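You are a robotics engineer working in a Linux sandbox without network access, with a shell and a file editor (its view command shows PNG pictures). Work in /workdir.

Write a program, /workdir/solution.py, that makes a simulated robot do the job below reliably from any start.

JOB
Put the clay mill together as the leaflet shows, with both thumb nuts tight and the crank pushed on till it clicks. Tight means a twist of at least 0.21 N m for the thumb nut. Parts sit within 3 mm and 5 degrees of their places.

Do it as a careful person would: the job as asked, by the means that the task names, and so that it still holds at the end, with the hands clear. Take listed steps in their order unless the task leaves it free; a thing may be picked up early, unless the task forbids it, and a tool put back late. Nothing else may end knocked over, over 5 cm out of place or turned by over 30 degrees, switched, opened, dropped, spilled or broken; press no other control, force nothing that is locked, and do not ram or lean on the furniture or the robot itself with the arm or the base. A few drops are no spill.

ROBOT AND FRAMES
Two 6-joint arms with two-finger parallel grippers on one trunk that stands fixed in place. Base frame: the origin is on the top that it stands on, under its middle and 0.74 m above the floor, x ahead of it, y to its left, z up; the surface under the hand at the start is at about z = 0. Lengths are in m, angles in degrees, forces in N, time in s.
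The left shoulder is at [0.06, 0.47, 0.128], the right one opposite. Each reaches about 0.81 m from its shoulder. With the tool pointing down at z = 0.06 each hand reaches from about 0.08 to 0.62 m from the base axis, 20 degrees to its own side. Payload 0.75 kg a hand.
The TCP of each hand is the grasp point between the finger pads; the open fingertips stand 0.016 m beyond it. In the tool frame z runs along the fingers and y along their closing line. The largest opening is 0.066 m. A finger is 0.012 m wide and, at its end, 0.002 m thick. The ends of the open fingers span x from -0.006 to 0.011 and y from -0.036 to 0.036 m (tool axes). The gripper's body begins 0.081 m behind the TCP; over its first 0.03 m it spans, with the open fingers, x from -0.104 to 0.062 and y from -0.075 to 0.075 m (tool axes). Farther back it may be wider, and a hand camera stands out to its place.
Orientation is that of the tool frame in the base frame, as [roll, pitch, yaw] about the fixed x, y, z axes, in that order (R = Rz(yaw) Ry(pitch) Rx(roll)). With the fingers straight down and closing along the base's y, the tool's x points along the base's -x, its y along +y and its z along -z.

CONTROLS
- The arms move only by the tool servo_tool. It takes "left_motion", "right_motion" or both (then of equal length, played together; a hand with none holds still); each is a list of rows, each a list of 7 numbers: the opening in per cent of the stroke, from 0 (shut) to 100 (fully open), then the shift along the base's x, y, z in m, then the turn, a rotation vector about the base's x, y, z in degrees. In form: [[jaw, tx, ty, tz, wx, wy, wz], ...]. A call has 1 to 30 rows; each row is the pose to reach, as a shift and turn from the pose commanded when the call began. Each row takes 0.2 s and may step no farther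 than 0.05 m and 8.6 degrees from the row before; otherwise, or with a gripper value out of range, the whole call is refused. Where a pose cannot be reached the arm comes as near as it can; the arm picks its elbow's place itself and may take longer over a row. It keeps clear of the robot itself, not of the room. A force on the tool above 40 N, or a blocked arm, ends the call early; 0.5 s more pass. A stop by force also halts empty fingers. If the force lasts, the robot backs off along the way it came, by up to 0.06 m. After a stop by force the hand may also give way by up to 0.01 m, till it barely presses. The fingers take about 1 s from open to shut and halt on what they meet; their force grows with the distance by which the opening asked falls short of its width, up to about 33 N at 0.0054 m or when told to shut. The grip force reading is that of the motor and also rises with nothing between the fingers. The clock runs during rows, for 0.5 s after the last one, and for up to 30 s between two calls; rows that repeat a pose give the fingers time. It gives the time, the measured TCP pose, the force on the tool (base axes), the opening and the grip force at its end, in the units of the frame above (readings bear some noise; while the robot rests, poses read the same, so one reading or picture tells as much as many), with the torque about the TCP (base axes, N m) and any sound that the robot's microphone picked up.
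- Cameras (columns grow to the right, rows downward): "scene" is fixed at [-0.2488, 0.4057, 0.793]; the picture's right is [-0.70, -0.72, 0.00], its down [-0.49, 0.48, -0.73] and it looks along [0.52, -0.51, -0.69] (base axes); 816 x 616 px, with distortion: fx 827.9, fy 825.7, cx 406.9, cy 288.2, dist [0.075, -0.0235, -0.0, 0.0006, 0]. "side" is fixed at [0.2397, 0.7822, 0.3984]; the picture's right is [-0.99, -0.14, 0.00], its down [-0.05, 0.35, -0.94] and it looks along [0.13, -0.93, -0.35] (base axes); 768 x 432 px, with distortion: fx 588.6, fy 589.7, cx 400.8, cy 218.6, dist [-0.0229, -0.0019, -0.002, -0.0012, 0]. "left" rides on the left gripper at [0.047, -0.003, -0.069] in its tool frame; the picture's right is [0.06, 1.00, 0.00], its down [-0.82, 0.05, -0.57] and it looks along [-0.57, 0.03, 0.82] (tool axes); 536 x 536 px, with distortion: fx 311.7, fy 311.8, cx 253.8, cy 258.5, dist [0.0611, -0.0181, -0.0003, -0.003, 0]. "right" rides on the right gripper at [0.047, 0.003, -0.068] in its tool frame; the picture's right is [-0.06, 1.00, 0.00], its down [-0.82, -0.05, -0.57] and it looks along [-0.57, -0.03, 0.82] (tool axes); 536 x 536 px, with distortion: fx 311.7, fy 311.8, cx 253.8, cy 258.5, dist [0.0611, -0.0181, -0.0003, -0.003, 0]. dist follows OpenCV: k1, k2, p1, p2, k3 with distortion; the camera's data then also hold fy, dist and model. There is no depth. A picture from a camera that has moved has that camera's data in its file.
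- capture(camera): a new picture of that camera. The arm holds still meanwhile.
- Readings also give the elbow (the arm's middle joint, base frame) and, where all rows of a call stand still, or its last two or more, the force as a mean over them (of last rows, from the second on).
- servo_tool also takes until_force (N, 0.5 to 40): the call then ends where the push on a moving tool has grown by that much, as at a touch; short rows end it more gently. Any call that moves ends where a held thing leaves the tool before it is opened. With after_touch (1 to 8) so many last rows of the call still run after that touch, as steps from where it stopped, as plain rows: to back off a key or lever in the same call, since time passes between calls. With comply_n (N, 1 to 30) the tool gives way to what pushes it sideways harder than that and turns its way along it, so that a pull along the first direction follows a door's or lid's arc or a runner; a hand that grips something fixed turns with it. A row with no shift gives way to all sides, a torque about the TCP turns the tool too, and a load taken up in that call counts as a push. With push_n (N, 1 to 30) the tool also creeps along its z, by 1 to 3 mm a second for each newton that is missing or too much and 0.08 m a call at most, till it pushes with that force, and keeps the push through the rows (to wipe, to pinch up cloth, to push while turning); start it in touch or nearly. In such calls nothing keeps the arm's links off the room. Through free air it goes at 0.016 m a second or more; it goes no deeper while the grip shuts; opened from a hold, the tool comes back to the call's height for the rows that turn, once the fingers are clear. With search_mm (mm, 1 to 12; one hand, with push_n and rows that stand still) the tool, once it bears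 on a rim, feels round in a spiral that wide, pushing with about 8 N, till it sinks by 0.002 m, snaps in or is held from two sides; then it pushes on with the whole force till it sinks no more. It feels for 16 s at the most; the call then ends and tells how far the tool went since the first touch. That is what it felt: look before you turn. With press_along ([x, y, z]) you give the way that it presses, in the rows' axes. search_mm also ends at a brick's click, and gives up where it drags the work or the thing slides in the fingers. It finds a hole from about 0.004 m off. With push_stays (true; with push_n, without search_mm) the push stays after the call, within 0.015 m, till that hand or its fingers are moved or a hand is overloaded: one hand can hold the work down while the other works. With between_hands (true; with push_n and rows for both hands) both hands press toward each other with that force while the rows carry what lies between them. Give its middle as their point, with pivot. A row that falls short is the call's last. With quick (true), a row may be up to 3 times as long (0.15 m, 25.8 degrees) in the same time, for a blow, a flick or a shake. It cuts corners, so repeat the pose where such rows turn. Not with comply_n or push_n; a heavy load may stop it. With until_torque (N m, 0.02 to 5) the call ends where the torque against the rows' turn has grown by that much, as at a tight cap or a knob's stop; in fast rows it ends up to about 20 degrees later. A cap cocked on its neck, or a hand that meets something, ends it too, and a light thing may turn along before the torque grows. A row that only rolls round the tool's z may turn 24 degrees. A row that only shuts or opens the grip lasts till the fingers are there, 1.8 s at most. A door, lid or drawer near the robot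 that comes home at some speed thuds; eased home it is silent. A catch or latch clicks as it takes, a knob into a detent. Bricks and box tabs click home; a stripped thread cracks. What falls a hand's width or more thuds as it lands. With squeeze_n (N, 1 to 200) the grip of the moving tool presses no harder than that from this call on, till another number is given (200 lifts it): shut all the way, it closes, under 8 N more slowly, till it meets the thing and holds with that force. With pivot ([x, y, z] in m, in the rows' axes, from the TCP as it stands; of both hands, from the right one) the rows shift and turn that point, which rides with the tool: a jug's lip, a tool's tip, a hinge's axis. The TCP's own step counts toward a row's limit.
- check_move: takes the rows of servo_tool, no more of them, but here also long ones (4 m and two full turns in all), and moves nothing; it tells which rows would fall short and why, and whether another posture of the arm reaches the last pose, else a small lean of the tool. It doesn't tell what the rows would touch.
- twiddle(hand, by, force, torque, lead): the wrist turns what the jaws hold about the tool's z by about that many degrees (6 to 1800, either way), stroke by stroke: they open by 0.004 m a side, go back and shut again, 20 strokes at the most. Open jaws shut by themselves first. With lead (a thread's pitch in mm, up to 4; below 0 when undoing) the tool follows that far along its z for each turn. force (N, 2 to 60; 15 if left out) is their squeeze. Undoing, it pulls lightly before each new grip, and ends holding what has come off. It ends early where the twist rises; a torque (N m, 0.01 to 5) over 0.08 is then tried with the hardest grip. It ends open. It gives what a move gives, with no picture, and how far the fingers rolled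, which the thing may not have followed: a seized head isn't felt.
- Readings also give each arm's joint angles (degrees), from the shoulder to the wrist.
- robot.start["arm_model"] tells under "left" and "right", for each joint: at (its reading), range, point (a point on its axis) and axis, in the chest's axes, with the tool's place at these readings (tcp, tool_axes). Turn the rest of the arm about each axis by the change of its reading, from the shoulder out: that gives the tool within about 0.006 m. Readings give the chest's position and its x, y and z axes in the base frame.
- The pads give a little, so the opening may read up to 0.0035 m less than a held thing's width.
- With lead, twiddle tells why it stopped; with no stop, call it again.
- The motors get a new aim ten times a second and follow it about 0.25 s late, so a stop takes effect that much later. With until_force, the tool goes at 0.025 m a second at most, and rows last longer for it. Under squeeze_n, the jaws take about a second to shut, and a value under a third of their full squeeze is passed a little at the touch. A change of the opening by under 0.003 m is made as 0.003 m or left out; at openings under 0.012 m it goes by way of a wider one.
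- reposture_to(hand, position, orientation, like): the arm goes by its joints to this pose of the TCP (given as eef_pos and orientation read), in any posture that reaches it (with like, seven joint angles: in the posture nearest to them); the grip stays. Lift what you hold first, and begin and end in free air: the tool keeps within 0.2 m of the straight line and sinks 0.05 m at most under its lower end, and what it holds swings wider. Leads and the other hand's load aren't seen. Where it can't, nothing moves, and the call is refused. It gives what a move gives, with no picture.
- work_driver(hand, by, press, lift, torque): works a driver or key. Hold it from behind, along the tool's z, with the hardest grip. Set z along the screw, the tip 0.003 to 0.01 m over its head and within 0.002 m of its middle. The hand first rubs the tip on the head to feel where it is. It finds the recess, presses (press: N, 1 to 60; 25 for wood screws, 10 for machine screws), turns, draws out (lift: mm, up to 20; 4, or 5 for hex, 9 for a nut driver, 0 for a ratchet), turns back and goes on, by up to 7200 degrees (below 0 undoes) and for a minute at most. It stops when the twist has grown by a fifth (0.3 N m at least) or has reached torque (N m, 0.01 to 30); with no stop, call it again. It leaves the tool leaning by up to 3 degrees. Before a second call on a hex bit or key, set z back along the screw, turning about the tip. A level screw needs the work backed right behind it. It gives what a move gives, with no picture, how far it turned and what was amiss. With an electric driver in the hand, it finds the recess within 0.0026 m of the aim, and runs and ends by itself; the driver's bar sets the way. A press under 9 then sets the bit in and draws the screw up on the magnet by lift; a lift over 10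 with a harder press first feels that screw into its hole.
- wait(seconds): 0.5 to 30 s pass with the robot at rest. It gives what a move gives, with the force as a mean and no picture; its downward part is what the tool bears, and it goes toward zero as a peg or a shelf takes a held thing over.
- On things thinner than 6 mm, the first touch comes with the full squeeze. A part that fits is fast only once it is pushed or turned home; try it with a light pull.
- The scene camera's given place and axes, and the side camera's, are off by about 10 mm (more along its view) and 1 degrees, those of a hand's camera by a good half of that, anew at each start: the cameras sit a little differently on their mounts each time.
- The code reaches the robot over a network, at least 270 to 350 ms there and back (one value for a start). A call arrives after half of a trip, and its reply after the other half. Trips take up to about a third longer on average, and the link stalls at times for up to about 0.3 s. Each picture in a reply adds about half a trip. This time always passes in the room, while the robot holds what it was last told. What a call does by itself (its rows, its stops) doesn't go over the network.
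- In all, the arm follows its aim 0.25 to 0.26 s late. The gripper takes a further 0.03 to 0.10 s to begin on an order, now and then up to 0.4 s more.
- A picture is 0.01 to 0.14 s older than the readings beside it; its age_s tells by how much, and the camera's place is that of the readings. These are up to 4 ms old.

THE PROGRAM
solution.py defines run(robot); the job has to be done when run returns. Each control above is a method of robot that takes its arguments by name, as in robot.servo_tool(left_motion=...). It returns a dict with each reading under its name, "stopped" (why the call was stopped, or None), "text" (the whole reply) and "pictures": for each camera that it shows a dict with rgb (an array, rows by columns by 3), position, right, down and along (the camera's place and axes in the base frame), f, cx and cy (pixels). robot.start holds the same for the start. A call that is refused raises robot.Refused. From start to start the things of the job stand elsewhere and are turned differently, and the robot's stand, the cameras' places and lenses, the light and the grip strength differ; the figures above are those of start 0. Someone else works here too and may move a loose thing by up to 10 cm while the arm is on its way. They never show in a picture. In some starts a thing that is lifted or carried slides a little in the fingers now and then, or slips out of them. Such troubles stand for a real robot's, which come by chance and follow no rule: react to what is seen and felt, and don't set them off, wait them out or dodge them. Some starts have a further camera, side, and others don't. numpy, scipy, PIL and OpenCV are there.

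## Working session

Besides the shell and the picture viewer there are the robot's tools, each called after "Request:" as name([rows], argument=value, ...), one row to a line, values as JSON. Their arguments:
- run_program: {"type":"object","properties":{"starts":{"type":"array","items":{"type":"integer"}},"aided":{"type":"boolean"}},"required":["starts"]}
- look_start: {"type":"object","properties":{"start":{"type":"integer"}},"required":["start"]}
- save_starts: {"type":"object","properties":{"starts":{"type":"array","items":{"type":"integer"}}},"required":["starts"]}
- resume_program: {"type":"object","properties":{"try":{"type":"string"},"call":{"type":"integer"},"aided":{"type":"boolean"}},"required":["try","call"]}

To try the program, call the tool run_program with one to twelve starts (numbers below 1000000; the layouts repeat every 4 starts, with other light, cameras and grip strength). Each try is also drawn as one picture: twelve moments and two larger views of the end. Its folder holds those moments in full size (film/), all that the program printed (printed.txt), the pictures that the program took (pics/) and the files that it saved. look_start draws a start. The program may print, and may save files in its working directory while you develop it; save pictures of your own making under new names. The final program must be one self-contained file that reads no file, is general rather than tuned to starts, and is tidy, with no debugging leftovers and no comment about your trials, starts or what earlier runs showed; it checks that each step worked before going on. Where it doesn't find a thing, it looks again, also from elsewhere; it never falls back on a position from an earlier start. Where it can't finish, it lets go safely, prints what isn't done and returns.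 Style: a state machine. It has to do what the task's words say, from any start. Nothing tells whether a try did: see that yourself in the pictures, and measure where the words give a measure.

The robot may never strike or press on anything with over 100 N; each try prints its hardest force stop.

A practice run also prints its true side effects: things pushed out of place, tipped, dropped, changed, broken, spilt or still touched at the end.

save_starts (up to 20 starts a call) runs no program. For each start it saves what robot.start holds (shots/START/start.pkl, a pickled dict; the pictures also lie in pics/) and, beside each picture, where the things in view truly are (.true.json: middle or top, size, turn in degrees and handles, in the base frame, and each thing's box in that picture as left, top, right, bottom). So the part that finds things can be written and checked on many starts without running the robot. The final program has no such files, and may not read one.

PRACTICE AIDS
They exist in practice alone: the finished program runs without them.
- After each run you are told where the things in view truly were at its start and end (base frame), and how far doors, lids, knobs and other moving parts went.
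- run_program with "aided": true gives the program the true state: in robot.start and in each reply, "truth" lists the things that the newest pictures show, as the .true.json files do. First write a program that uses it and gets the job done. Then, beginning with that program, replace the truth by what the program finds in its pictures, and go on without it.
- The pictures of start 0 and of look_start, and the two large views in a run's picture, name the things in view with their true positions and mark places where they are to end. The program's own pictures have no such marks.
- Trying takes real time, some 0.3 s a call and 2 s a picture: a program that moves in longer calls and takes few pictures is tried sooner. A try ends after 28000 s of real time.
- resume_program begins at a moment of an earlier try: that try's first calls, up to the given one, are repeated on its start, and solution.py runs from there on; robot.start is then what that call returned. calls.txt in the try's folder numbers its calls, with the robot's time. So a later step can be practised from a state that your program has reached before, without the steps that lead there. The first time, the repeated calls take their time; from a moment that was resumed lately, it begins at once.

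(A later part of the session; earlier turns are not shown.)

```bash
cd /workdir; cat src/f_parts.py src/g_plan.py
```

```text
# ---------------------------------------------------------------------------
# The parts: how they lie, how they are held, where they belong, how they are found
# ---------------------------------------------------------------------------

class Hold:
    """A way to grip a part: the tool's pose in the part's axes, and the width between the fingers."""

    def __init__(self, point, width, axes=HERE, lean=0.0, depth=0.0):
        self.tool = shift(*point) @ axes @ spin(y=lean) @ DOWN @ shift(*((0, 0, depth) - FINGERTIP))
        self.width = width


def holds_round(point, width, yaw, depth):
    """Holds from all sides of a level closing line through the point."""
    return [Hold(point, width, spin(z=yaw + flip), lean, depth) for flip in (0, 180) for lean in np.arange(0, 360, 15)]


def holds_on_edge(point, width):
    """Holds across the thickness of a flat part that stands on its edge."""
    return [Hold(point, width, spin(x=-90) @ spin(z=flip)) for flip in (0, 180)]


class Kind:
    """A sort of part. It is fitted with one of its holds; the spare ones only move it about the table.

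    It usually lies in the first of its lyings. One that can't be put upright at once is put down halfway."""

    def __init__(self, name, shape, paints, period, holds, spare=(), tipped=(), halfway=(), flips=()):
        def resting(ways):
            return [shift(z=-apply(way, shape.corners)[:, 2].min()) @ way for way in ways]

        self.name, self.shape, self.paints, self.period = name, shape, paints, period
        self.holds, self.spare = holds, list(spare)
        self.rolls = holds is ROLLER_HOLDS
        self.upright, self.halfway = resting([HERE])[0], resting(halfway)
        self.lyings = [shift(z=REST_HEIGHT)] * self.rolls + [self.upright] + resting(tipped)
        self.symmetries = [flip @ spin(z=yaw) for flip in (HERE, *flips) for yaw in np.arange(0, 360, period)]
        self.skin = np.vstack([shape.corners, shape.core[::5]])


def upside_down(height):
    return shift(z=height) @ spin(y=180)


def bearing_kind(name, paint, height, groove_below, groove_above, depth):
    even, on_side = groove_below == groove_above, [spin(x=90), spin(y=90)]
    spare = holds_round((0, 0, height / 2), 27, 0, 3)
    spare += holds_round((0, 11, height / 2), 35.8, 90, 3) + holds_round((0, -11, height / 2), 35.8, 90, 3)
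    return Kind(name, bearing_shape(paint, height, groove_below, groove_above), [paint], 180,
                [Hold((0, 0, height - depth), 27)], spare, tipped=on_side + [spin(y=180)] * (not even),
                halfway=on_side, flips=[upside_down(height)] * even)


REST_HEIGHT = 26.0
ROLLER_HOLDS = [Hold((0, 0, 0), 36, spin(z=yaw), depth=8) for yaw in (90, -90)]
ROLLED = [spin(y=20), spin(y=-20)]
TOPPLING = [spin(x=45)]
CRANK_HOLDS = [Hold((46, -42, 0), 19.4, way @ spin(z=90), depth=6) for way in (HERE, spin(y=180))]
BRASS_BEARING = bearing_kind("brass bearing", "brass", 22, False, True, 10)
MIDDLE_BEARING = bearing_kind("middle bearing", "white", 38, True, True, 11)
TOP_BEARING = bearing_kind("top bearing", "orange", 32, True, False, 9.5)
DRIVE_ROLLER = Kind("drive roller", roller_shape("steel", True), ["steel"], 360, ROLLER_HOLDS, flips=ROLLED)
TOP_ROLLER = Kind("top roller", roller_shape("white", False), ["white", "steel"], 180, ROLLER_HOLDS, flips=ROLLED)
BAR = Kind("bridge bar", bar_shape(), ["steel"], 180, [Hold((0, 0, 3), 22)],
           holds_round((0, 0, 6), 22, 0, 3) + holds_on_edge((0, 3, 6), 12), [spin(x=90)], TOPPLING, [upside_down(12)])
NUT = Kind("thumb nut", nut_shape(), ["black"], 15, [Hold((-1.5, 0, 4), 28)],
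           holds_round((0, 0, 7), 28, 0, 4) + holds_on_edge((0, 4, 7), 14), [spin(x=90)], TOPPLING, [upside_down(14)])
GUIDE = Kind("feed guide", guide_shape(), ["steel"], 180, [Hold((-5, side * 61.5, 6.5), 3, lean=-20) for side in (1, -1)])
CRANK = Kind("crank", crank_shape(), ["red", "black"], 360, CRANK_HOLDS, tipped=[spin(y=180)])
LARGE = [DRIVE_ROLLER, TOP_ROLLER, GUIDE, CRANK]


class Seat:
    """A part's place in the frame. Coming from its gate, against the way out, it meets its guides at the entry."""

    def __init__(self, kind, place, entry, gate, out=(0, 0, 1)):
        self.kind, self.place, self.entry = kind, place, entry
        self.gate, self.out = np.array(gate, float), np.array(out, float)
        self.name = kind.name + {TOWER_Y: " (left)", -TOWER_Y: " (right)"}.get(place[1, 3], "")

    def at(self, distance):
        return shift(*(distance * self.out)) @ self.place

    def ways_in(self):
        """The crank goes on with its arm level, to either side; afterwards it hangs down."""
        if self.kind is not CRANK:
            return [self]
        return [Seat(CRANK, self.place @ spin(y=side), self.entry, self.gate, self.out) for side in (-90, 90)]


def both_towers(kind, x, z, top):
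    return [Seat(kind, shift(x, side * TOWER_Y, z), top - z, (0, 0, STUD_TOP + 18 - z)) for side in (-1, 1)]


BAR_TOP = POST_TOP + 12
LEAFLET = [
    *both_towers(BRASS_BEARING, 0, SILL, POST_TOP),
    Seat(DRIVE_ROLLER, shift(z=DRIVE_Z), 18, (0, 0, STUD_TOP + 18 - DRIVE_Z)),
    *both_towers(MIDDLE_BEARING, 0, DRIVE_Z, POST_TOP),
    Seat(TOP_ROLLER, shift(z=TOP_Z), 18, (0, 0, STUD_TOP + 18 - TOP_Z)),
    *both_towers(TOP_BEARING, 0, TOP_Z, POST_TOP),
    *both_towers(BAR, 0, POST_TOP, STUD_TOP),
    *both_towers(NUT, -POST_X, BAR_TOP, STUD_TOP),
    Seat(GUIDE, shift(PEG_X, 0, PEG_TOP), PEG_PIN_TOP - PEG_TOP, (-22, 0, 32)),
    Seat(CRANK, shift(0, SHAFT_END + 15, DRIVE_Z) @ spin(y=90), 15, (0, -40, 0), out=(0, -1, 0)),
]
LIKELY, SURE = 0.35, 0.6


class Part:
    """A loose part as a picture showed it."""

    def __init__(self, kind, place, score, eye):
        self.kind, self.place, self.score, self.eye = kind, place, score, eye

    @property
    def middle(self):
        return apply(self.place, self.kind.shape.middle)


def levelled(place, lying):
    """The pose that lies like this, with the place's spot on the table and its turn about the vertical."""
    return shift(*place[:2, 3], lying[2, 3]) @ spin(z=yaw_of(place @ inverse(lying))) @ pose(rotation=lying[:3, :3])


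def in_work_area(point):
    return 20 < point[0] < 600 and abs(point[1]) < 620


def shown_at(picture, image, points, blockers):
    """The map's values at those of the points that the picture shows."""
    points = points[picture.inside(points)]
    points = points[~picture.hidden(points, blockers)]
    return sample(image, picture.project(points)[None])[0] if len(points) else np.zeros(0)


def long_end(picture, place, side, blockers):
    """Whether a roller's shaft runs on at this side: from -1 (bare table) to 1; 0 where it can't be seen."""
    strips = [shown_at(picture, picture.paint("steel"), apply(place, [(x, side * y, 0) for y in range(105, 117)]), blockers)
              for x in (-13, -2.5, 0, 2.5, 13)]
    if min(map(len, strips)) < 8:
        return 0.0
    steel = [strip.mean() for strip in strips]
    return float((2 * ramp(max(steel[1:4]), 0.15, 0.6) - 1) * ramp(max(steel[0], steel[4]), 0.6, 0.3))


def told_apart(picture, part, blockers):
    """The steel roller shines in bands, and has a long end: weighs a roller's score and turns it the right way."""
    body = apply(part.place, [(x, y, 0) for x in range(-13, 14, 2) for y in range(-50, 51, 10)])
    light = shown_at(picture, picture.logs[..., 2].copy(), body, blockers)
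    sheen = ramp(np.ptp(np.percentile(light, [10, 90])), 0.16, 0.28) if len(light) > 40 else 0.5
    if part.kind is TOP_ROLLER:
        part.score *= 1 - 0.8 * sheen
        return part
    evidence = long_end(picture, part.place, -1, blockers) - long_end(picture, part.place, 1, blockers)
    part.score *= (0.2 + 0.8 * sheen) * (0.9 + 0.15 * abs(evidence))
    if evidence < -0.1:
        part.place = part.place @ spin(z=180)
    return part


def judge(picture, kind, place, blockers, spread, close, thorough=False):
    """The part drawn onto the picture's edges from this pose, scored by its outline and paint; from afar, also by what is round it."""
    spread = [spread, spread, 0.3 if kind.rolls else 0.7, 0.4, 0.4, 1.6 * spread]
    reaches = (10, 6, 4, 3) if length(place[:3, 3] - picture.camera[:3, 3]) < 220 else (6, 4, 3, 3)
    if thorough:
        fit = seek(picture, kind.shape, place, spread, blockers, reaches, levelled(place, HERE))
    else:
        fit = refine(picture, kind.shape, place, spread, blockers, reaches)
    cover, _ = best_shift(picture, kind.shape, fit.place, kind.paints, paint_cover(picture, kind.paints), 1)
    score = np.sqrt(fit.support) * max(cover, 0) * ramp(fit.shown, 0.1, 0.4 if close else 0.7)
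    if not close:
        score *= 0.3 + 0.7 * ramp(stands_free(picture, kind.shape, fit.place), 0.4, 0.75)
    return Part(kind, levelled(fit.place, place), float(score), picture.camera[:3, 3])


def match_part(picture, kind, lying, seed, blockers, reach, close=False):
    """The part of this kind that shows best, lying this way, within some pixels of the seed; None if there is none."""
    tint = paint_cover(picture, kind.paints)
    matches = match_lying(picture, kind.shape, lying, kind.paints, tint, seed, kind.period if lying[2, 2] > 0.9 else 360, reach)
    if close:
        matches.append(best_shift(picture, kind.shape, lying, kind.paints, tint, 10))
    parts = [judge(picture, kind, place, blockers, 6.0, close) for cover, place in matches if cover > 0.2]
    best = max(parts, key=lambda part: part.score, default=None)
    if best and close:
        best = max(best, judge(picture, kind, best.place, blockers, 6.0, True, thorough=True), key=lambda part: part.score)
        if kind.rolls and best.place[:3, 1] @ lying[:3, 1] < 0:
            best.place = best.place @ spin(z=180)
    return told_apart(picture, best, blockers) if best and kind.rolls else best


def spot_parts(picture, kind, lying, blockers):
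    """All that looks like a part of this kind, lying this way."""
    reach, eye = kind.shape.reach, picture.camera[:3, 3]
    height = apply(lying, kind.shape.middle)[2]
    for seed in seeds_of(picture, paint_cover(picture, kind.paints[:1]), height, 0.25 * reach ** 2, max(45, 2 * reach)):
        if in_work_area(seed) and length(seed - eye) < 560:
            part = match_part(picture, kind, lying, seed, blockers, int(8 + 0.6 * reach * picture.focal[0] / length(seed - eye)))
            if part and part.score > 0.25 and in_work_area(part.middle):
                yield part


def pick_out(sightings, known, missing):
    """The likeliest of the sightings, as many of each kind as are missing, none hidden by or inside another thing."""
    def weight(part):
        agreeing = [other.score for other in sightings if other.kind is part.kind and length(other.eye - part.eye) > 20
                    and length(other.middle - part.middle) < 8]
        return part.score + 0.5 * max(agreeing, default=0) + 0.5 * (part.kind in LARGE) * (part.score > 0.5)

    chosen, things = [], list(known)
    for part in sorted(sightings, key=weight, reverse=True):
        if sum(other.kind is part.kind for other in chosen) < missing[part.kind]:
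            if not any(shape.hides(apply(inverse(place), part.eye), apply(inverse(place), [part.middle]), 4.0)[0]
                       for shape, place in things):
                chosen.append(part)
                things.append((part.kind.shape, part.place))
    return chosen


def best_lying(pictures, kind, lyings, seed, blockers):
    """The pose near the seed that all the pictures bear out best, with its mean score; None if nothing shows there."""
    found = []
    for lying in lyings:
        for picture in pictures:
            part = match_part(picture, kind, lying, seed, blockers, 70, close=True)
            if part and part.score > 0.2:
                others = [judge(other, kind, part.place, blockers, 1.5, True).score for other in pictures if other is not picture]
                part.score = np.mean([part.score] + others)
                found.append(part)
    return max(found, key=lambda part: part.score, default=None)


# ---------------------------------------------------------------------------
# The bench: what stands where, and which hand takes which part how
# ---------------------------------------------------------------------------

HOVER, FINGER_GAP = 55.0, 8.0
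TABLE_GRID = np.array([(x, y, 0) for x in range(60, 570, 10) for y in range(-560, 570, 10)], float)
ROBOT_FEET = [(block_shape((-70, -70, 0), (70, 70, 60)), shift(60, y)) for y in (-470, 470)]
ROBOT_FEET += [(block_shape((-55, -55, 0), (55, 55, 60)), HERE), (block_shape((-35, -35, 0), (35, 35, 700)), HERE)]
ROLLER_REST = block_shape((-30, -56, -REST_HEIGHT), (30, 56, 2))


class Move:
    """One part taken by one hand, for a seat or for another place on the table."""

    def __init__(self, hand, part, symmetry, hold, ease):
        self.hand, self.part, self.symmetry, self.hold, self.ease = hand, part, symmetry, hold, ease
        self.seat, self.spots = None, []

    @property
    def origin(self):
        return self.part.place @ self.symmetry

    @property
    def tool(self):
        return self.origin @ self.hold.tool


class Bench:
    """What is known of the table and the things on it."""

    def __init__(self, hands, frame):
        self.hands, self.frame = hands, frame
        self.loose, self.fitted, self.doubted, self.rests = [], [], [], []
        self.bare = np.zeros(len(TABLE_GRID), bool)
        self.failures = Counter()

    def assembly(self, frame=None):
        frame = self.frame if frame is None else frame
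        return [(FRAME, frame)] + [(seat.kind.shape, frame @ seat.place) for seat in self.fitted]

    def things(self, without=None):
        return self.assembly() + [(part.kind.shape, part.place) for part in self.loose if part is not without]

    def obstacles(self, without=None):
        return self.things(without) + ROBOT_FEET + [(ROLLER_REST, place) for place in self.rests]

    def missing(self):
        """How many parts of each kind are neither fitted nor known to lie somewhere."""
        return Counter(seat.kind for seat in LEAFLET) - Counter(thing.kind for thing in self.loose + self.fitted)

    def on_plate(self, point):
        return bool(np.all(np.abs(apply(inverse(self.frame), point)[:2]) < PLATE[:2]))

    def spot(self, picture, fallen):
        """What the picture shows of the missing parts; fallen ones may lie any way up, and on the frame's plate."""
        self.note_bare(picture)
        for kind in self.missing():
            for floor in (0, PLATE[2]) if fallen else (0,):
                for lying in kind.lyings if fallen else kind.lyings[:1]:
                    for part in spot_parts(picture, kind, shift(z=floor) @ lying, self.things()):
                        if self.on_plate(part.middle) == bool(floor):
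                            yield part

    def likeliest(self, sightings, least):
        """The sightings that are best taken for the missing parts; those that proved false before count less."""
        def doubts(part):
            return sum(other.kind is part.kind and length(other.middle - part.middle) < 25 for other in self.doubted)

        weighed = [Part(part.kind, part.place, part.score * 0.6 ** doubts(part), part.eye) for part in sightings]
        return pick_out([part for part in weighed if part.score > least], self.things() + ROBOT_FEET, self.missing())

    def note_bare(self, picture):
        near = np.flatnonzero(picture.inside(TABLE_GRID) & (np.linalg.norm(TABLE_GRID - picture.camera[:3, 3], axis=1) < 550))
        if len(near):
            wood = np.where(picture.finger_mask(), np.float32(0), picture.paint("wood"))
            self.bare[near] |= sample(wood, picture.project(TABLE_GRID[near])[None])[0] > 0.5

    def take_up(self, part):
        self.loose.remove(part)
        if part.kind.rolls and abs(part.place[2, 3] - REST_HEIGHT) < 3:
            self.rests.append(part.place)
        else:
            self.bare |= np.linalg.norm(TABLE_GRID[:, :2] - part.middle[:2], axis=1) < part.kind.shape.reach + 10

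    def lay_down(self, part):
        self.loose.append(part)
        self.rests = [place for place in self.rests if length(place[:3, 3] - part.place[:3, 3]) > 10]

    def ease(self, hand, tool, width, obstacles):
        """How well the hand can come down to this pose on the table: the higher the better, None if it can't."""
        if tool[2, 2] > -0.62:
            return None
        way = [tool @ shift(z=-back) for back in (0, 20, HOVER)]
        points, palm = hand_points(width + 2 * FINGER_GAP), apply(tool, PALM_SKIN)
        if apply(tool, points)[:, 2].min() < 0.5 or palm[:, 2].min() < 8:
            return None
        if not all(hand.reaches(step, 3) for step in way + [shift(z=HOVER) @ tool]):
            return None
        room = min(clearance(apply(step, points), obstacles, 16) for step in way)
        if room < 4:
            return None
        joints = hand.joints(tool)
        from_shoulder = np.linalg.norm(palm[palm[:, 2] < 135, :2] - hand.shoulder[:2], axis=1).min(initial=999)
        return (room - 25 * (1 + tool[2, 2]) - 0.03 * abs(joints[5]) - 0.15 * max(0, 65 - joints[2])
                - 0.3 * max(0, palm[:, 0].max() - 540) - 0.3 * max(0, 130 - from_shoulder))

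    def fetches(self, hand, parts, holds):
        """All ways for the hand to take one of the parts."""
        moves = []
        for part in parts:
            others = self.obstacles(part)
            for hold in holds:
                for symmetry in part.kind.symmetries:
                    ease = self.ease(hand, part.place @ symmetry @ hold.tool, hold.width, others)
                    if ease is not None:
                        moves.append(Move(hand, part, symmetry, hold, ease - 6 * self.failures[hand, hold, id(symmetry)]))
        return moves

    def fitters(self, seat):
        """The hands and holds that reach the seat, with how much the elbow has to spare; the best first."""
        found = []
        for way in seat.ways_in():
            for hand in self.hands:
                for hold in seat.kind.holds:
                    tools = [self.frame @ place @ hold.tool for place in (way.place, shift(*way.gate) @ way.place)]
                    if tools[0][2, 2] < 0 and all(hand.reaches(tool, 4) for tool in tools + [shift(z=12) @ tools[1]]):
                        joints = hand.joints(tools[1])
                        found.append((hand, hold, way, 0.3 * min(joints[2], 80) - 0.03 * abs(joints[5])))
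        return sorted(found, key=lambda entry: -entry[3])

    def direct_moves(self, seat, parts):
        moves = []
        for hand, hold, way, spare in self.fitters(seat):
            for move in self.fetches(hand, parts, [hold]):
                move.seat, move.ease = way, move.ease + spare
                moves.append(move)
        return sorted(moves, key=lambda move: -move.ease)

    def free_spots(self, hands, part):
        """Bare places on the table that all these hands reach, the roomiest and handiest first."""
        kind, obstacles, spots = part.kind, self.obstacles(part), []
        for x, y, _ in TABLE_GRID[(TABLE_GRID[:, :2] % 20 == 0).all(1) & (TABLE_GRID[:, 0] < 470)]:
            above = shift(x, y, 90) @ DOWN
            elbows = [hand.joints(above)[2] for hand in hands]
            under = np.hypot(TABLE_GRID[:, 0] - x, TABLE_GRID[:, 1] - y) < kind.shape.reach + 12
            if min(elbows) > 34 and max(elbows) < 125 and self.bare[under].mean() > 0.95:
                room = clearance(np.array([(x, y, 6.0)]), obstacles, kind.shape.reach + 60) - kind.shape.reach
                if room > 12:
                    detour = length(part.middle[:2] - (x, y)) + length(self.frame[:2, 3] - (x, y))
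                    spots.append((0.3 * room + 0.5 * min(*elbows, 70) - 0.02 * detour, x, y))
        return [shift(x, y) for _, x, y in sorted(spots, reverse=True)[:40]]

    def set_downs(self, move, lying, fitter=None, fitting=None):
        """Places where the hand can put a part so held; from there the fitter, if any, can take it with its hold."""
        hand, hold, kind = move.hand, move.hold, move.part.kind
        obstacles, found = self.obstacles(move.part), []
        middle = apply(lying, kind.shape.middle)
        for spot in self.free_spots({hand, fitter or hand}, move.part):
            for yaw in range(0, 360, 30):
                place = spot @ spin(z=yaw) @ shift(-middle[0], -middle[1]) @ lying
                putting = self.ease(hand, place @ hold.tool, hold.width, obstacles)
                if putting is not None:
                    takings = [self.ease(fitter, place @ symmetry @ fitting.tool, fitting.width, obstacles)
                               for symmetry in kind.symmetries[::1 + len(kind.symmetries) // 12]] if fitter else [putting]
                    taking = max((ease for ease in takings if ease is not None), default=None)
                    if taking is not None:
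                        turning = abs(hand.joints(place @ hold.tool)[5] - hand.joints(move.tool)[5])
                        found.append((min(putting, taking) + 0.2 * (putting + taking) - 0.01 * turning, place))
            if len(found) > 40:
                break
        return [place for _, place in sorted(found, key=lambda entry: -entry[0])]

    def table_moves(self, seat, parts):
        """Moves that bring a part to where, and how, a hand can take it for its seat, or else a step toward that."""
        kind = seat.kind
        for lying in [kind.upright] + kind.halfway + kind.lyings[-1:]:
            holds = [hold for hold in kind.holds + kind.spare if (lying @ hold.tool)[2, 2] < -0.62]
            takers = [(hand, hold) for hand, hold, _, _ in self.fitters(seat) if (lying @ hold.tool)[2, 2] < -0.9]
            chosen = [part for part in parts if takers or part.place[2, 2] < 0.5]
            moves = [move for hand in self.hands for move in self.fetches(hand, chosen, holds)]
            tried = set()
            for move in sorted(moves, key=lambda move: -move.ease - 4 * (move.hold in kind.holds)):
                if len(tried) < 12 and (move.hand, move.hold, move.part) not in tried:
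                    tried.add((move.hand, move.hold, move.part))
                    move.spots = next(filter(None, (self.set_downs(move, lying, *taker) for taker in takers or [()])), [])
                    if move.spots:
                        yield move

    def moves(self, seat):
        """The moves that serve the seat, the best first."""
        parts = [part for part in self.loose if part.kind is seat.kind]
        yield from self.direct_moves(seat, parts)[:10]
        yield from self.table_moves(seat, parts)
```

```bash
cd /workdir; sed -n 1,330p src/h_job.py
```

```text
# ---------------------------------------------------------------------------
# The job, as a state machine
# ---------------------------------------------------------------------------

State = Enum("State", "CALIBRATE SURVEY CHOOSE APPROACH GRASP SET_DOWN CARRY INSERT TIGHTEN RELEASE "
                      "VERIFY CLICK STRAIGHTEN RECOVER FINISH")

# Views for the left hand, mirrored for the right: x, y, z, turn toward the middle, tilt.
FRAME_VIEWS = [(180, 100, 270, 0, 0), (300, 170, 240, 90, -10), (220, 80, 240, 45, 0), (360, 80, 220, 135, 0)]
TABLE_VIEWS = [(420, 150, 230, 45, 0), (180, 170, 270, 0, 15), (400, 300, 250, 0, 10), (420, 350, 270, 160, 15),
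               (260, 450, 230, 0, 15)]
LENS_VIEW, PARKED = (280, 300, 280, 0, 0), (280, 400, 280, 0, 0)
STIFFNESS = 1.25
ENTRY_OFFSETS = [(0, 0), (0, 0), (0.9, 0), (-0.9, 0), (0, 0.9), (0, -0.9)]
THREAD_LEAD, WRIST_STROKE = 1.25, 160.0
FIRM_TWIST, ENOUGH_TWIST, HARDEST_PUSH = 0.45, 0.32, 33.0
SETBACKS_ALLOWED, STEPS_ALLOWED = 12, 100


def view_of(hand, view):
    x, y, z, yaw, tilt = view
    return shift(x, hand.sign * y, z) @ spin(z=-hand.sign * yaw) @ spin(y=tilt) @ DOWN


def find_frame(picture):
    tint, best = paint_cover(picture, ["teal"]), Fit(HERE)
    for seed in seeds_of(picture, tint, 30, 5000, 400):
        if in_work_area(seed):
            for _, place in match_lying(picture, FRAME, HERE, ["teal"], tint, seed, 360, 50):
                fit = refine(picture, FRAME, place, [15, 15, 15, 4, 4, 10], reaches=(14, 10, 7, 5, 3, 3))
                best = max(best, fit, key=lambda other: other.support)
    return best.place if best.support > 0.6 and best.shown > 0.45 else None


class Job:
    def __init__(self, robot):
        self.hands = [Hand(robot, side) for side in ("right", "left")]
        self.hand = self.hands[0]
        self.bench = self.move = None
        self.held = None        # the held part's pose in the tool's axes
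        self.sighted = None     # the frame's pose as the working hand's camera saw it last
        self.idle = None        # the force reading with nothing touched
        self.lost_at = None     # where a missing part was last
        self.failed_in = None
        self.tight = False
        self.todo = list(LEAFLET)
        self.setbacks, self.steps = Counter(), Counter()

    def run(self, state=State.CALIBRATE):
        while state:
            self.steps[len(self.todo)] += 1
            if self.steps[len(self.todo)] > STEPS_ALLOWED or self.setbacks[len(self.todo)] > SETBACKS_ALLOWED:
                state = State.FINISH
            try:
                state = getattr(self, state.name.lower())()
            except Setback as setback:
                state = self.set_back(state, setback)
        print("Not done: " + ", ".join(seat.name for seat in self.todo) if self.todo else "The clay mill is put together.")

    def set_back(self, state, setback):
        print(f"Setback at {self.todo[0].name if self.todo else 'the end'}, in {state.name}: {setback}")
        self.setbacks[len(self.todo)] += 1
        if state is State.FINISH:
            return None
        if state is not State.RECOVER:
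            self.failed_in = state
        return State.RECOVER if self.bench else State.CALIBRATE

    # ----- Moving about -----

    def use(self, hand):
        """Only one hand is over the work at a time."""
        if hand is not self.hand:
            self.go(view_of(self.hand, PARKED))
            self.hand = hand
            hand.rest()

    def way_to(self, goal):
        points = hand_points(self.hand.opening)
        if self.held is not None:
            points = np.vstack([points, apply(self.held, self.move.part.kind.skin)])
        obstacles = self.bench.obstacles() if self.bench else []
        return route(self.hand, goal, points, obstacles, 20) or route(self.hand, goal, points, obstacles, 10)

    def can_get_to(self, *tools):
        """Whether the hand can get to the first pose, and straight on through the others."""
        waypoints = all(self.hand.reaches(tool, 2) for tool in tools) and self.way_to(tools[0])
        return bool(waypoints) and self.hand.can_follow(waypoints + list(tools[1:]))

    def go(self, goal):
        waypoints = self.way_to(goal)
        if waypoints is None:
            raise Setback("there is no clear way")
        for waypoint in waypoints:
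            self.hand.move(waypoint)

    def tour(self, hand, views):
        self.use(hand)
        hand.grip(WIDEST)
        for tool in views:
            if self.can_get_to(tool):
                self.go(tool)
                yield hand.look()

    def look_round(self, point, heights, count):
        """Pictures of the point from several sides, each from the lowest of these heights over it that is within reach."""
        hand = self.hand
        hand.grip(WIDEST)
        waist = hand.joints(shift(*point[:2], 100) @ DOWN)[0]
        for twist in (0, 120, -120, 60, -60):
            views = [shift(*point) @ spin(z=waist) @ spin(y=-lean) @ spin(z=twist) @ DOWN @ shift(0.3 * height - 26, 0, -height)
                     for height in heights for lean in (0, 25)]
            view = next((view for view in views if self.can_get_to(view)), None)
            if view is not None:
                self.go(view)
                yield hand.look()
                count -= 1
                if not count:
                    return

    # ----- Finding things -----

    def calibrate(self):
        """Finds the frame, and from it what the arms' readings and the cameras are off by; then finds the parts."""
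        for hand in self.hands:
            hand.rest()
            hand.move(view_of(hand, PARKED))
        sightings, shots = [], []
        for hand in self.hands:
            self.use(hand)
            self.go(view_of(hand, LENS_VIEW))
            fingers = []
            for opening in (26, WIDEST):
                hand.grip(opening)
                hand.rest()
                fingers.append((hand.shot(), hand.opening))
            shots.append((hand, fingers[1][0], hand.read, hand.opening))
            hand.wood = table_colour([shot for shot, _ in fingers])
            hand.mount = fit_mount(hand, hand.wood, fingers)
            for view in FRAME_VIEWS + TABLE_VIEWS:
                self.go(view_of(hand, view))
                shots.append((hand, hand.shot(), hand.read, hand.opening))
                picture = hand.picture(*shots[-1][1:])
                frame = find_frame(picture)
                if frame is not None:
                    sightings.append((hand.side, hand.read, inverse(picture.camera) @ frame))
                    guess = levelled(frame, HERE)
            if sum(side == hand.side for side, _, _ in sightings) < 2:
                raise Setback(f"the {hand.side} camera doesn't find the frame")
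        errors, mounts, frame = calibrate({hand.side: hand for hand in self.hands}, sightings, guess)
        for hand, error, mount in zip(self.hands, errors, mounts):
            hand.errors, hand.mount = error, mount
        bench = self.bench = Bench(self.hands, frame)
        bench.loose += bench.likeliest([part for hand, *shot in shots for part in bench.spot(hand.picture(*shot), False)], SURE)
        return State.SURVEY if bench.missing() else State.CHOOSE

    def survey(self):
        """Looks for the missing parts: first round where one was last, then all over the table."""
        bench, sightings = self.bench, []
        hands = sorted(self.hands, key=lambda hand: hand is not self.hand)
        rounds = [self.tour(hand, [view_of(hand, view) for view in FRAME_VIEWS + TABLE_VIEWS]) for hand in hands]
        if self.lost_at is not None:
            rounds.insert(0, self.look_round(self.lost_at * (1, 1, 0), (200, 250), 3))
            self.lost_at = None
        for pictures in rounds:
            sightings += [part for picture in pictures for part in bench.spot(picture, True)]
            for _ in range(3):
                for part in bench.likeliest(sightings, LIKELY if pictures is rounds[-1] else 0.5):
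                    self.examine(part)
            if not bench.missing():
                break
        if not any(part.kind is self.todo[0].kind for part in bench.loose):
            raise Setback("it isn't to be seen")
        return State.CHOOSE

    def examine(self, part):
        """Close looks from several sides tell whether it is such a part, and how it lies."""
        bench, kind, above = self.bench, part.kind, shift(*part.middle[:2], 130) @ DOWN
        self.use(max(self.hands, key=lambda hand: min(hand.joints(above)[2], 45) + (hand is self.hand)))
        pictures = list(self.look_round(part.middle, (110, 150, 200) if kind in LARGE else (75, 120, 180), 3))
        lyings = [shift(z=PLATE[2] * bench.on_plate(part.middle)) @ lying for lying in kind.lyings]
        seen = best_lying(pictures, kind, lyings, part.middle, bench.things())
        if seen is not None and seen.score > 0.4:
            bench.loose.append(seen)
        else:
            bench.doubted.append(part)

    def lose(self, part):
        self.bench.loose.remove(part)
        self.lost_at = part.middle

    # ----- Taking a part -----

    def choose(self):
        if not self.todo:
            return State.FINISH
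        parts = [part for part in self.bench.loose if part.kind is self.todo[0].kind]
        if not parts:
            return State.SURVEY
        for move in self.bench.moves(self.todo[0]):
            self.use(move.hand)
            if self.can_get_to(move.tool @ shift(z=-HOVER), move.tool):
                self.move = move
                return State.APPROACH
        for part in parts:
            self.bench.doubted.append(part)
            self.lose(part)
        raise Setback("no hand can take it")

    def approach(self):
        """Looks at the chosen part from just above it; at a roller from the side, where both its ends show."""
        hand, move, part = self.hand, self.move, self.move.part
        hand.grip(move.hold.width + 2 * FINGER_GAP)
        view = move.tool @ shift(z=-HOVER)
        if part.kind.rolls:
            views = [part.place @ spin(z=yaw) @ DOWN @ shift(-18, 0, -back) for back in (78, 120) for yaw in (0, 180)]
            views.sort(key=lambda other: other[2, 3] + 0.2 * abs(hand.joints(other)[5]))
            view = next((other for other in views if self.can_get_to(other)), view)
        self.go(view)
        seen = match_part(hand.look(), part.kind, part.place, part.middle, self.bench.things(part), 60, close=True)
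        if seen is None or seen.score < 0.28:
            self.lose(part)
            return State.SURVEY
        same = min((seen.place @ symmetry for symmetry in part.kind.symmetries),
                   key=lambda place: length(difference(place, part.place)[3:]))
        change, part.place = difference(same, part.place), same
        return State.CHOOSE if length(change[:3]) > 12 or length(change[3:]) > 10 else State.GRASP

    def last_look(self):
        """Before the fingers go down beside the part."""
        part = self.move.part
        spread = [2, 0.05, 1, 0.2, 0.2, 1] if part.kind.rolls else [2, 2, 0.7, 0.4, 0.4, 3]
        fit = seek(self.hand.look(), part.kind.shape, part.place, spread, axes=levelled(part.place, HERE))
        if fit.support < 0.28:
            raise Setback("it doesn't lie where it was seen")
        part.place = levelled(fit.place, part.place)

    def close_on(self, place):
        """Brings the open fingers down beside the part at this pose, and shuts them."""
        hand, hold = self.hand, self.move.hold
        tool = place @ hold.tool
        hand.must(hand.glide([tool @ shift(z=-3)], 6))
        hand.settle(tool, 0.8, 1.0, tries=5)
        if not hand.is_at(tool, 2.5, 3.5):
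            raise Setback("the fingers don't get down beside it")
        hand.grip(0)
        if not -3.5 < hand.opening - hold.width < 2:
            raise Setback(f"the fingers shut to {hand.opening:.1f} mm")
        self.held = inverse(hand.tool) @ place

    def grasp(self):
        hand, move = self.hand, self.move
        if move.part.kind.rolls:
            self.go(move.tool @ shift(z=-HOVER))
        hand.move(move.tool @ shift(z=-30))
        self.last_look()
        self.close_on(move.origin)
        self.bench.take_up(move.part)
        hand.move(shift(z=HOVER) @ hand.tool, 8)
        self.check_hold(hand.look())
        return State.CARRY if move.seat else State.SET_DOWN

    def still_holding(self):
        return self.hand.jaw == 0 and self.hand.opening > max(0.7, self.move.hold.width - 3.5)

    def check_hold(self, picture):
        """Finds how the part sits in the fingers now."""
        kind, tool = self.move.part.kind, self.hand.tool
        if not self.still_holding():
            raise Setback("it has slipped out of the fingers")
        spread = {NUT: [2, 0.6, 2, 1, 1, 1], GUIDE: [2, 0.6, 2, 2, 3, 1.5]}.get(kind, [0.05 if kind.rolls else 2, 0.6, 2, 1, 3, 1])
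        fit = seek(picture, kind.shape, tool @ self.held, spread, (), (10, 6, 4, 3, 3), tool)
        self.held = inverse(tool) @ fit.place
        return fit

    def set_down(self):
        """Puts the part on the table, for another hand or another hold."""
        hand, move, kind = self.hand, self.move, self.move.part.kind
        spot = self.next_spot()
        self.go(shift(z=HOVER) @ spot @ inverse(self.held))
        self.check_hold(hand.look())
        above = shift(z=8) @ spot @ inverse(self.held)
        hand.must(hand.glide([above], 10, until_force=8))
        hand.settle(above, 1.2, 2.5, tries=3)
        idle = hand.force
        height = self.feed(spot, UP, idle, -1.0, 4.0, 1)
        self.unload(UP, idle)
        if height > 4.5:
            move.spots = [other for other in move.spots if length(other[:2, 3] - spot[:2, 3]) > 50]
            raise Setback("something is in the way of putting it down")
        steady = np.abs(spot[2, :3]).max() > 0.99 and not kind.rolls
        lying = spot if steady else shift(z=spot[2, 3] if kind.rolls else 0)
        self.bench.lay_down(Part(kind, levelled(hand.tool @ self.held, lying), 1.0, hand.tool[:3, 3]))
        self.let_go(hand.tool @ shift(z=-HOVER))
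        return State.CHOOSE

    def next_spot(self):
        for _ in range(min(20, len(self.move.spots))):
            spot = self.move.spots.pop(0)
            if self.can_get_to(shift(z=HOVER) @ spot @ inverse(self.held), spot @ inverse(self.held)):
                return spot
        raise Setback("there is no place to put it")

    def let_go(self, away, gap=6.0):
        self.hand.grip(self.move.hold.width + 2 * gap)
        self.held = None
        self.hand.move(away, 8)

    # ----- Fitting a part -----

    def sight(self):
        """One picture tells both where the part sits in the hand and where the frame stands from there."""
        picture = self.hand.look()
        self.check_hold(picture)
        self.sight_frame(picture, self.hand.tool @ self.held)

    def sight_frame(self, picture, part_at):
        blockers = self.bench.assembly(self.sighted)[1:] + [(self.move.part.kind.shape, part_at)]
        fit = refine(picture, FRAME, self.sighted, [2, 2, 2, 0.5, 0.5, 0.5], blockers, (8, 5, 3, 3), self.bench.frame)
        if fit.support > 0.5:
            self.sighted = fit.place
        return fit

    def tool_for(self, place):
        """Where the hand has to be for the held part to have this place in the frame."""
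        return self.sighted @ place @ inverse(self.held)

    def carry(self):
```

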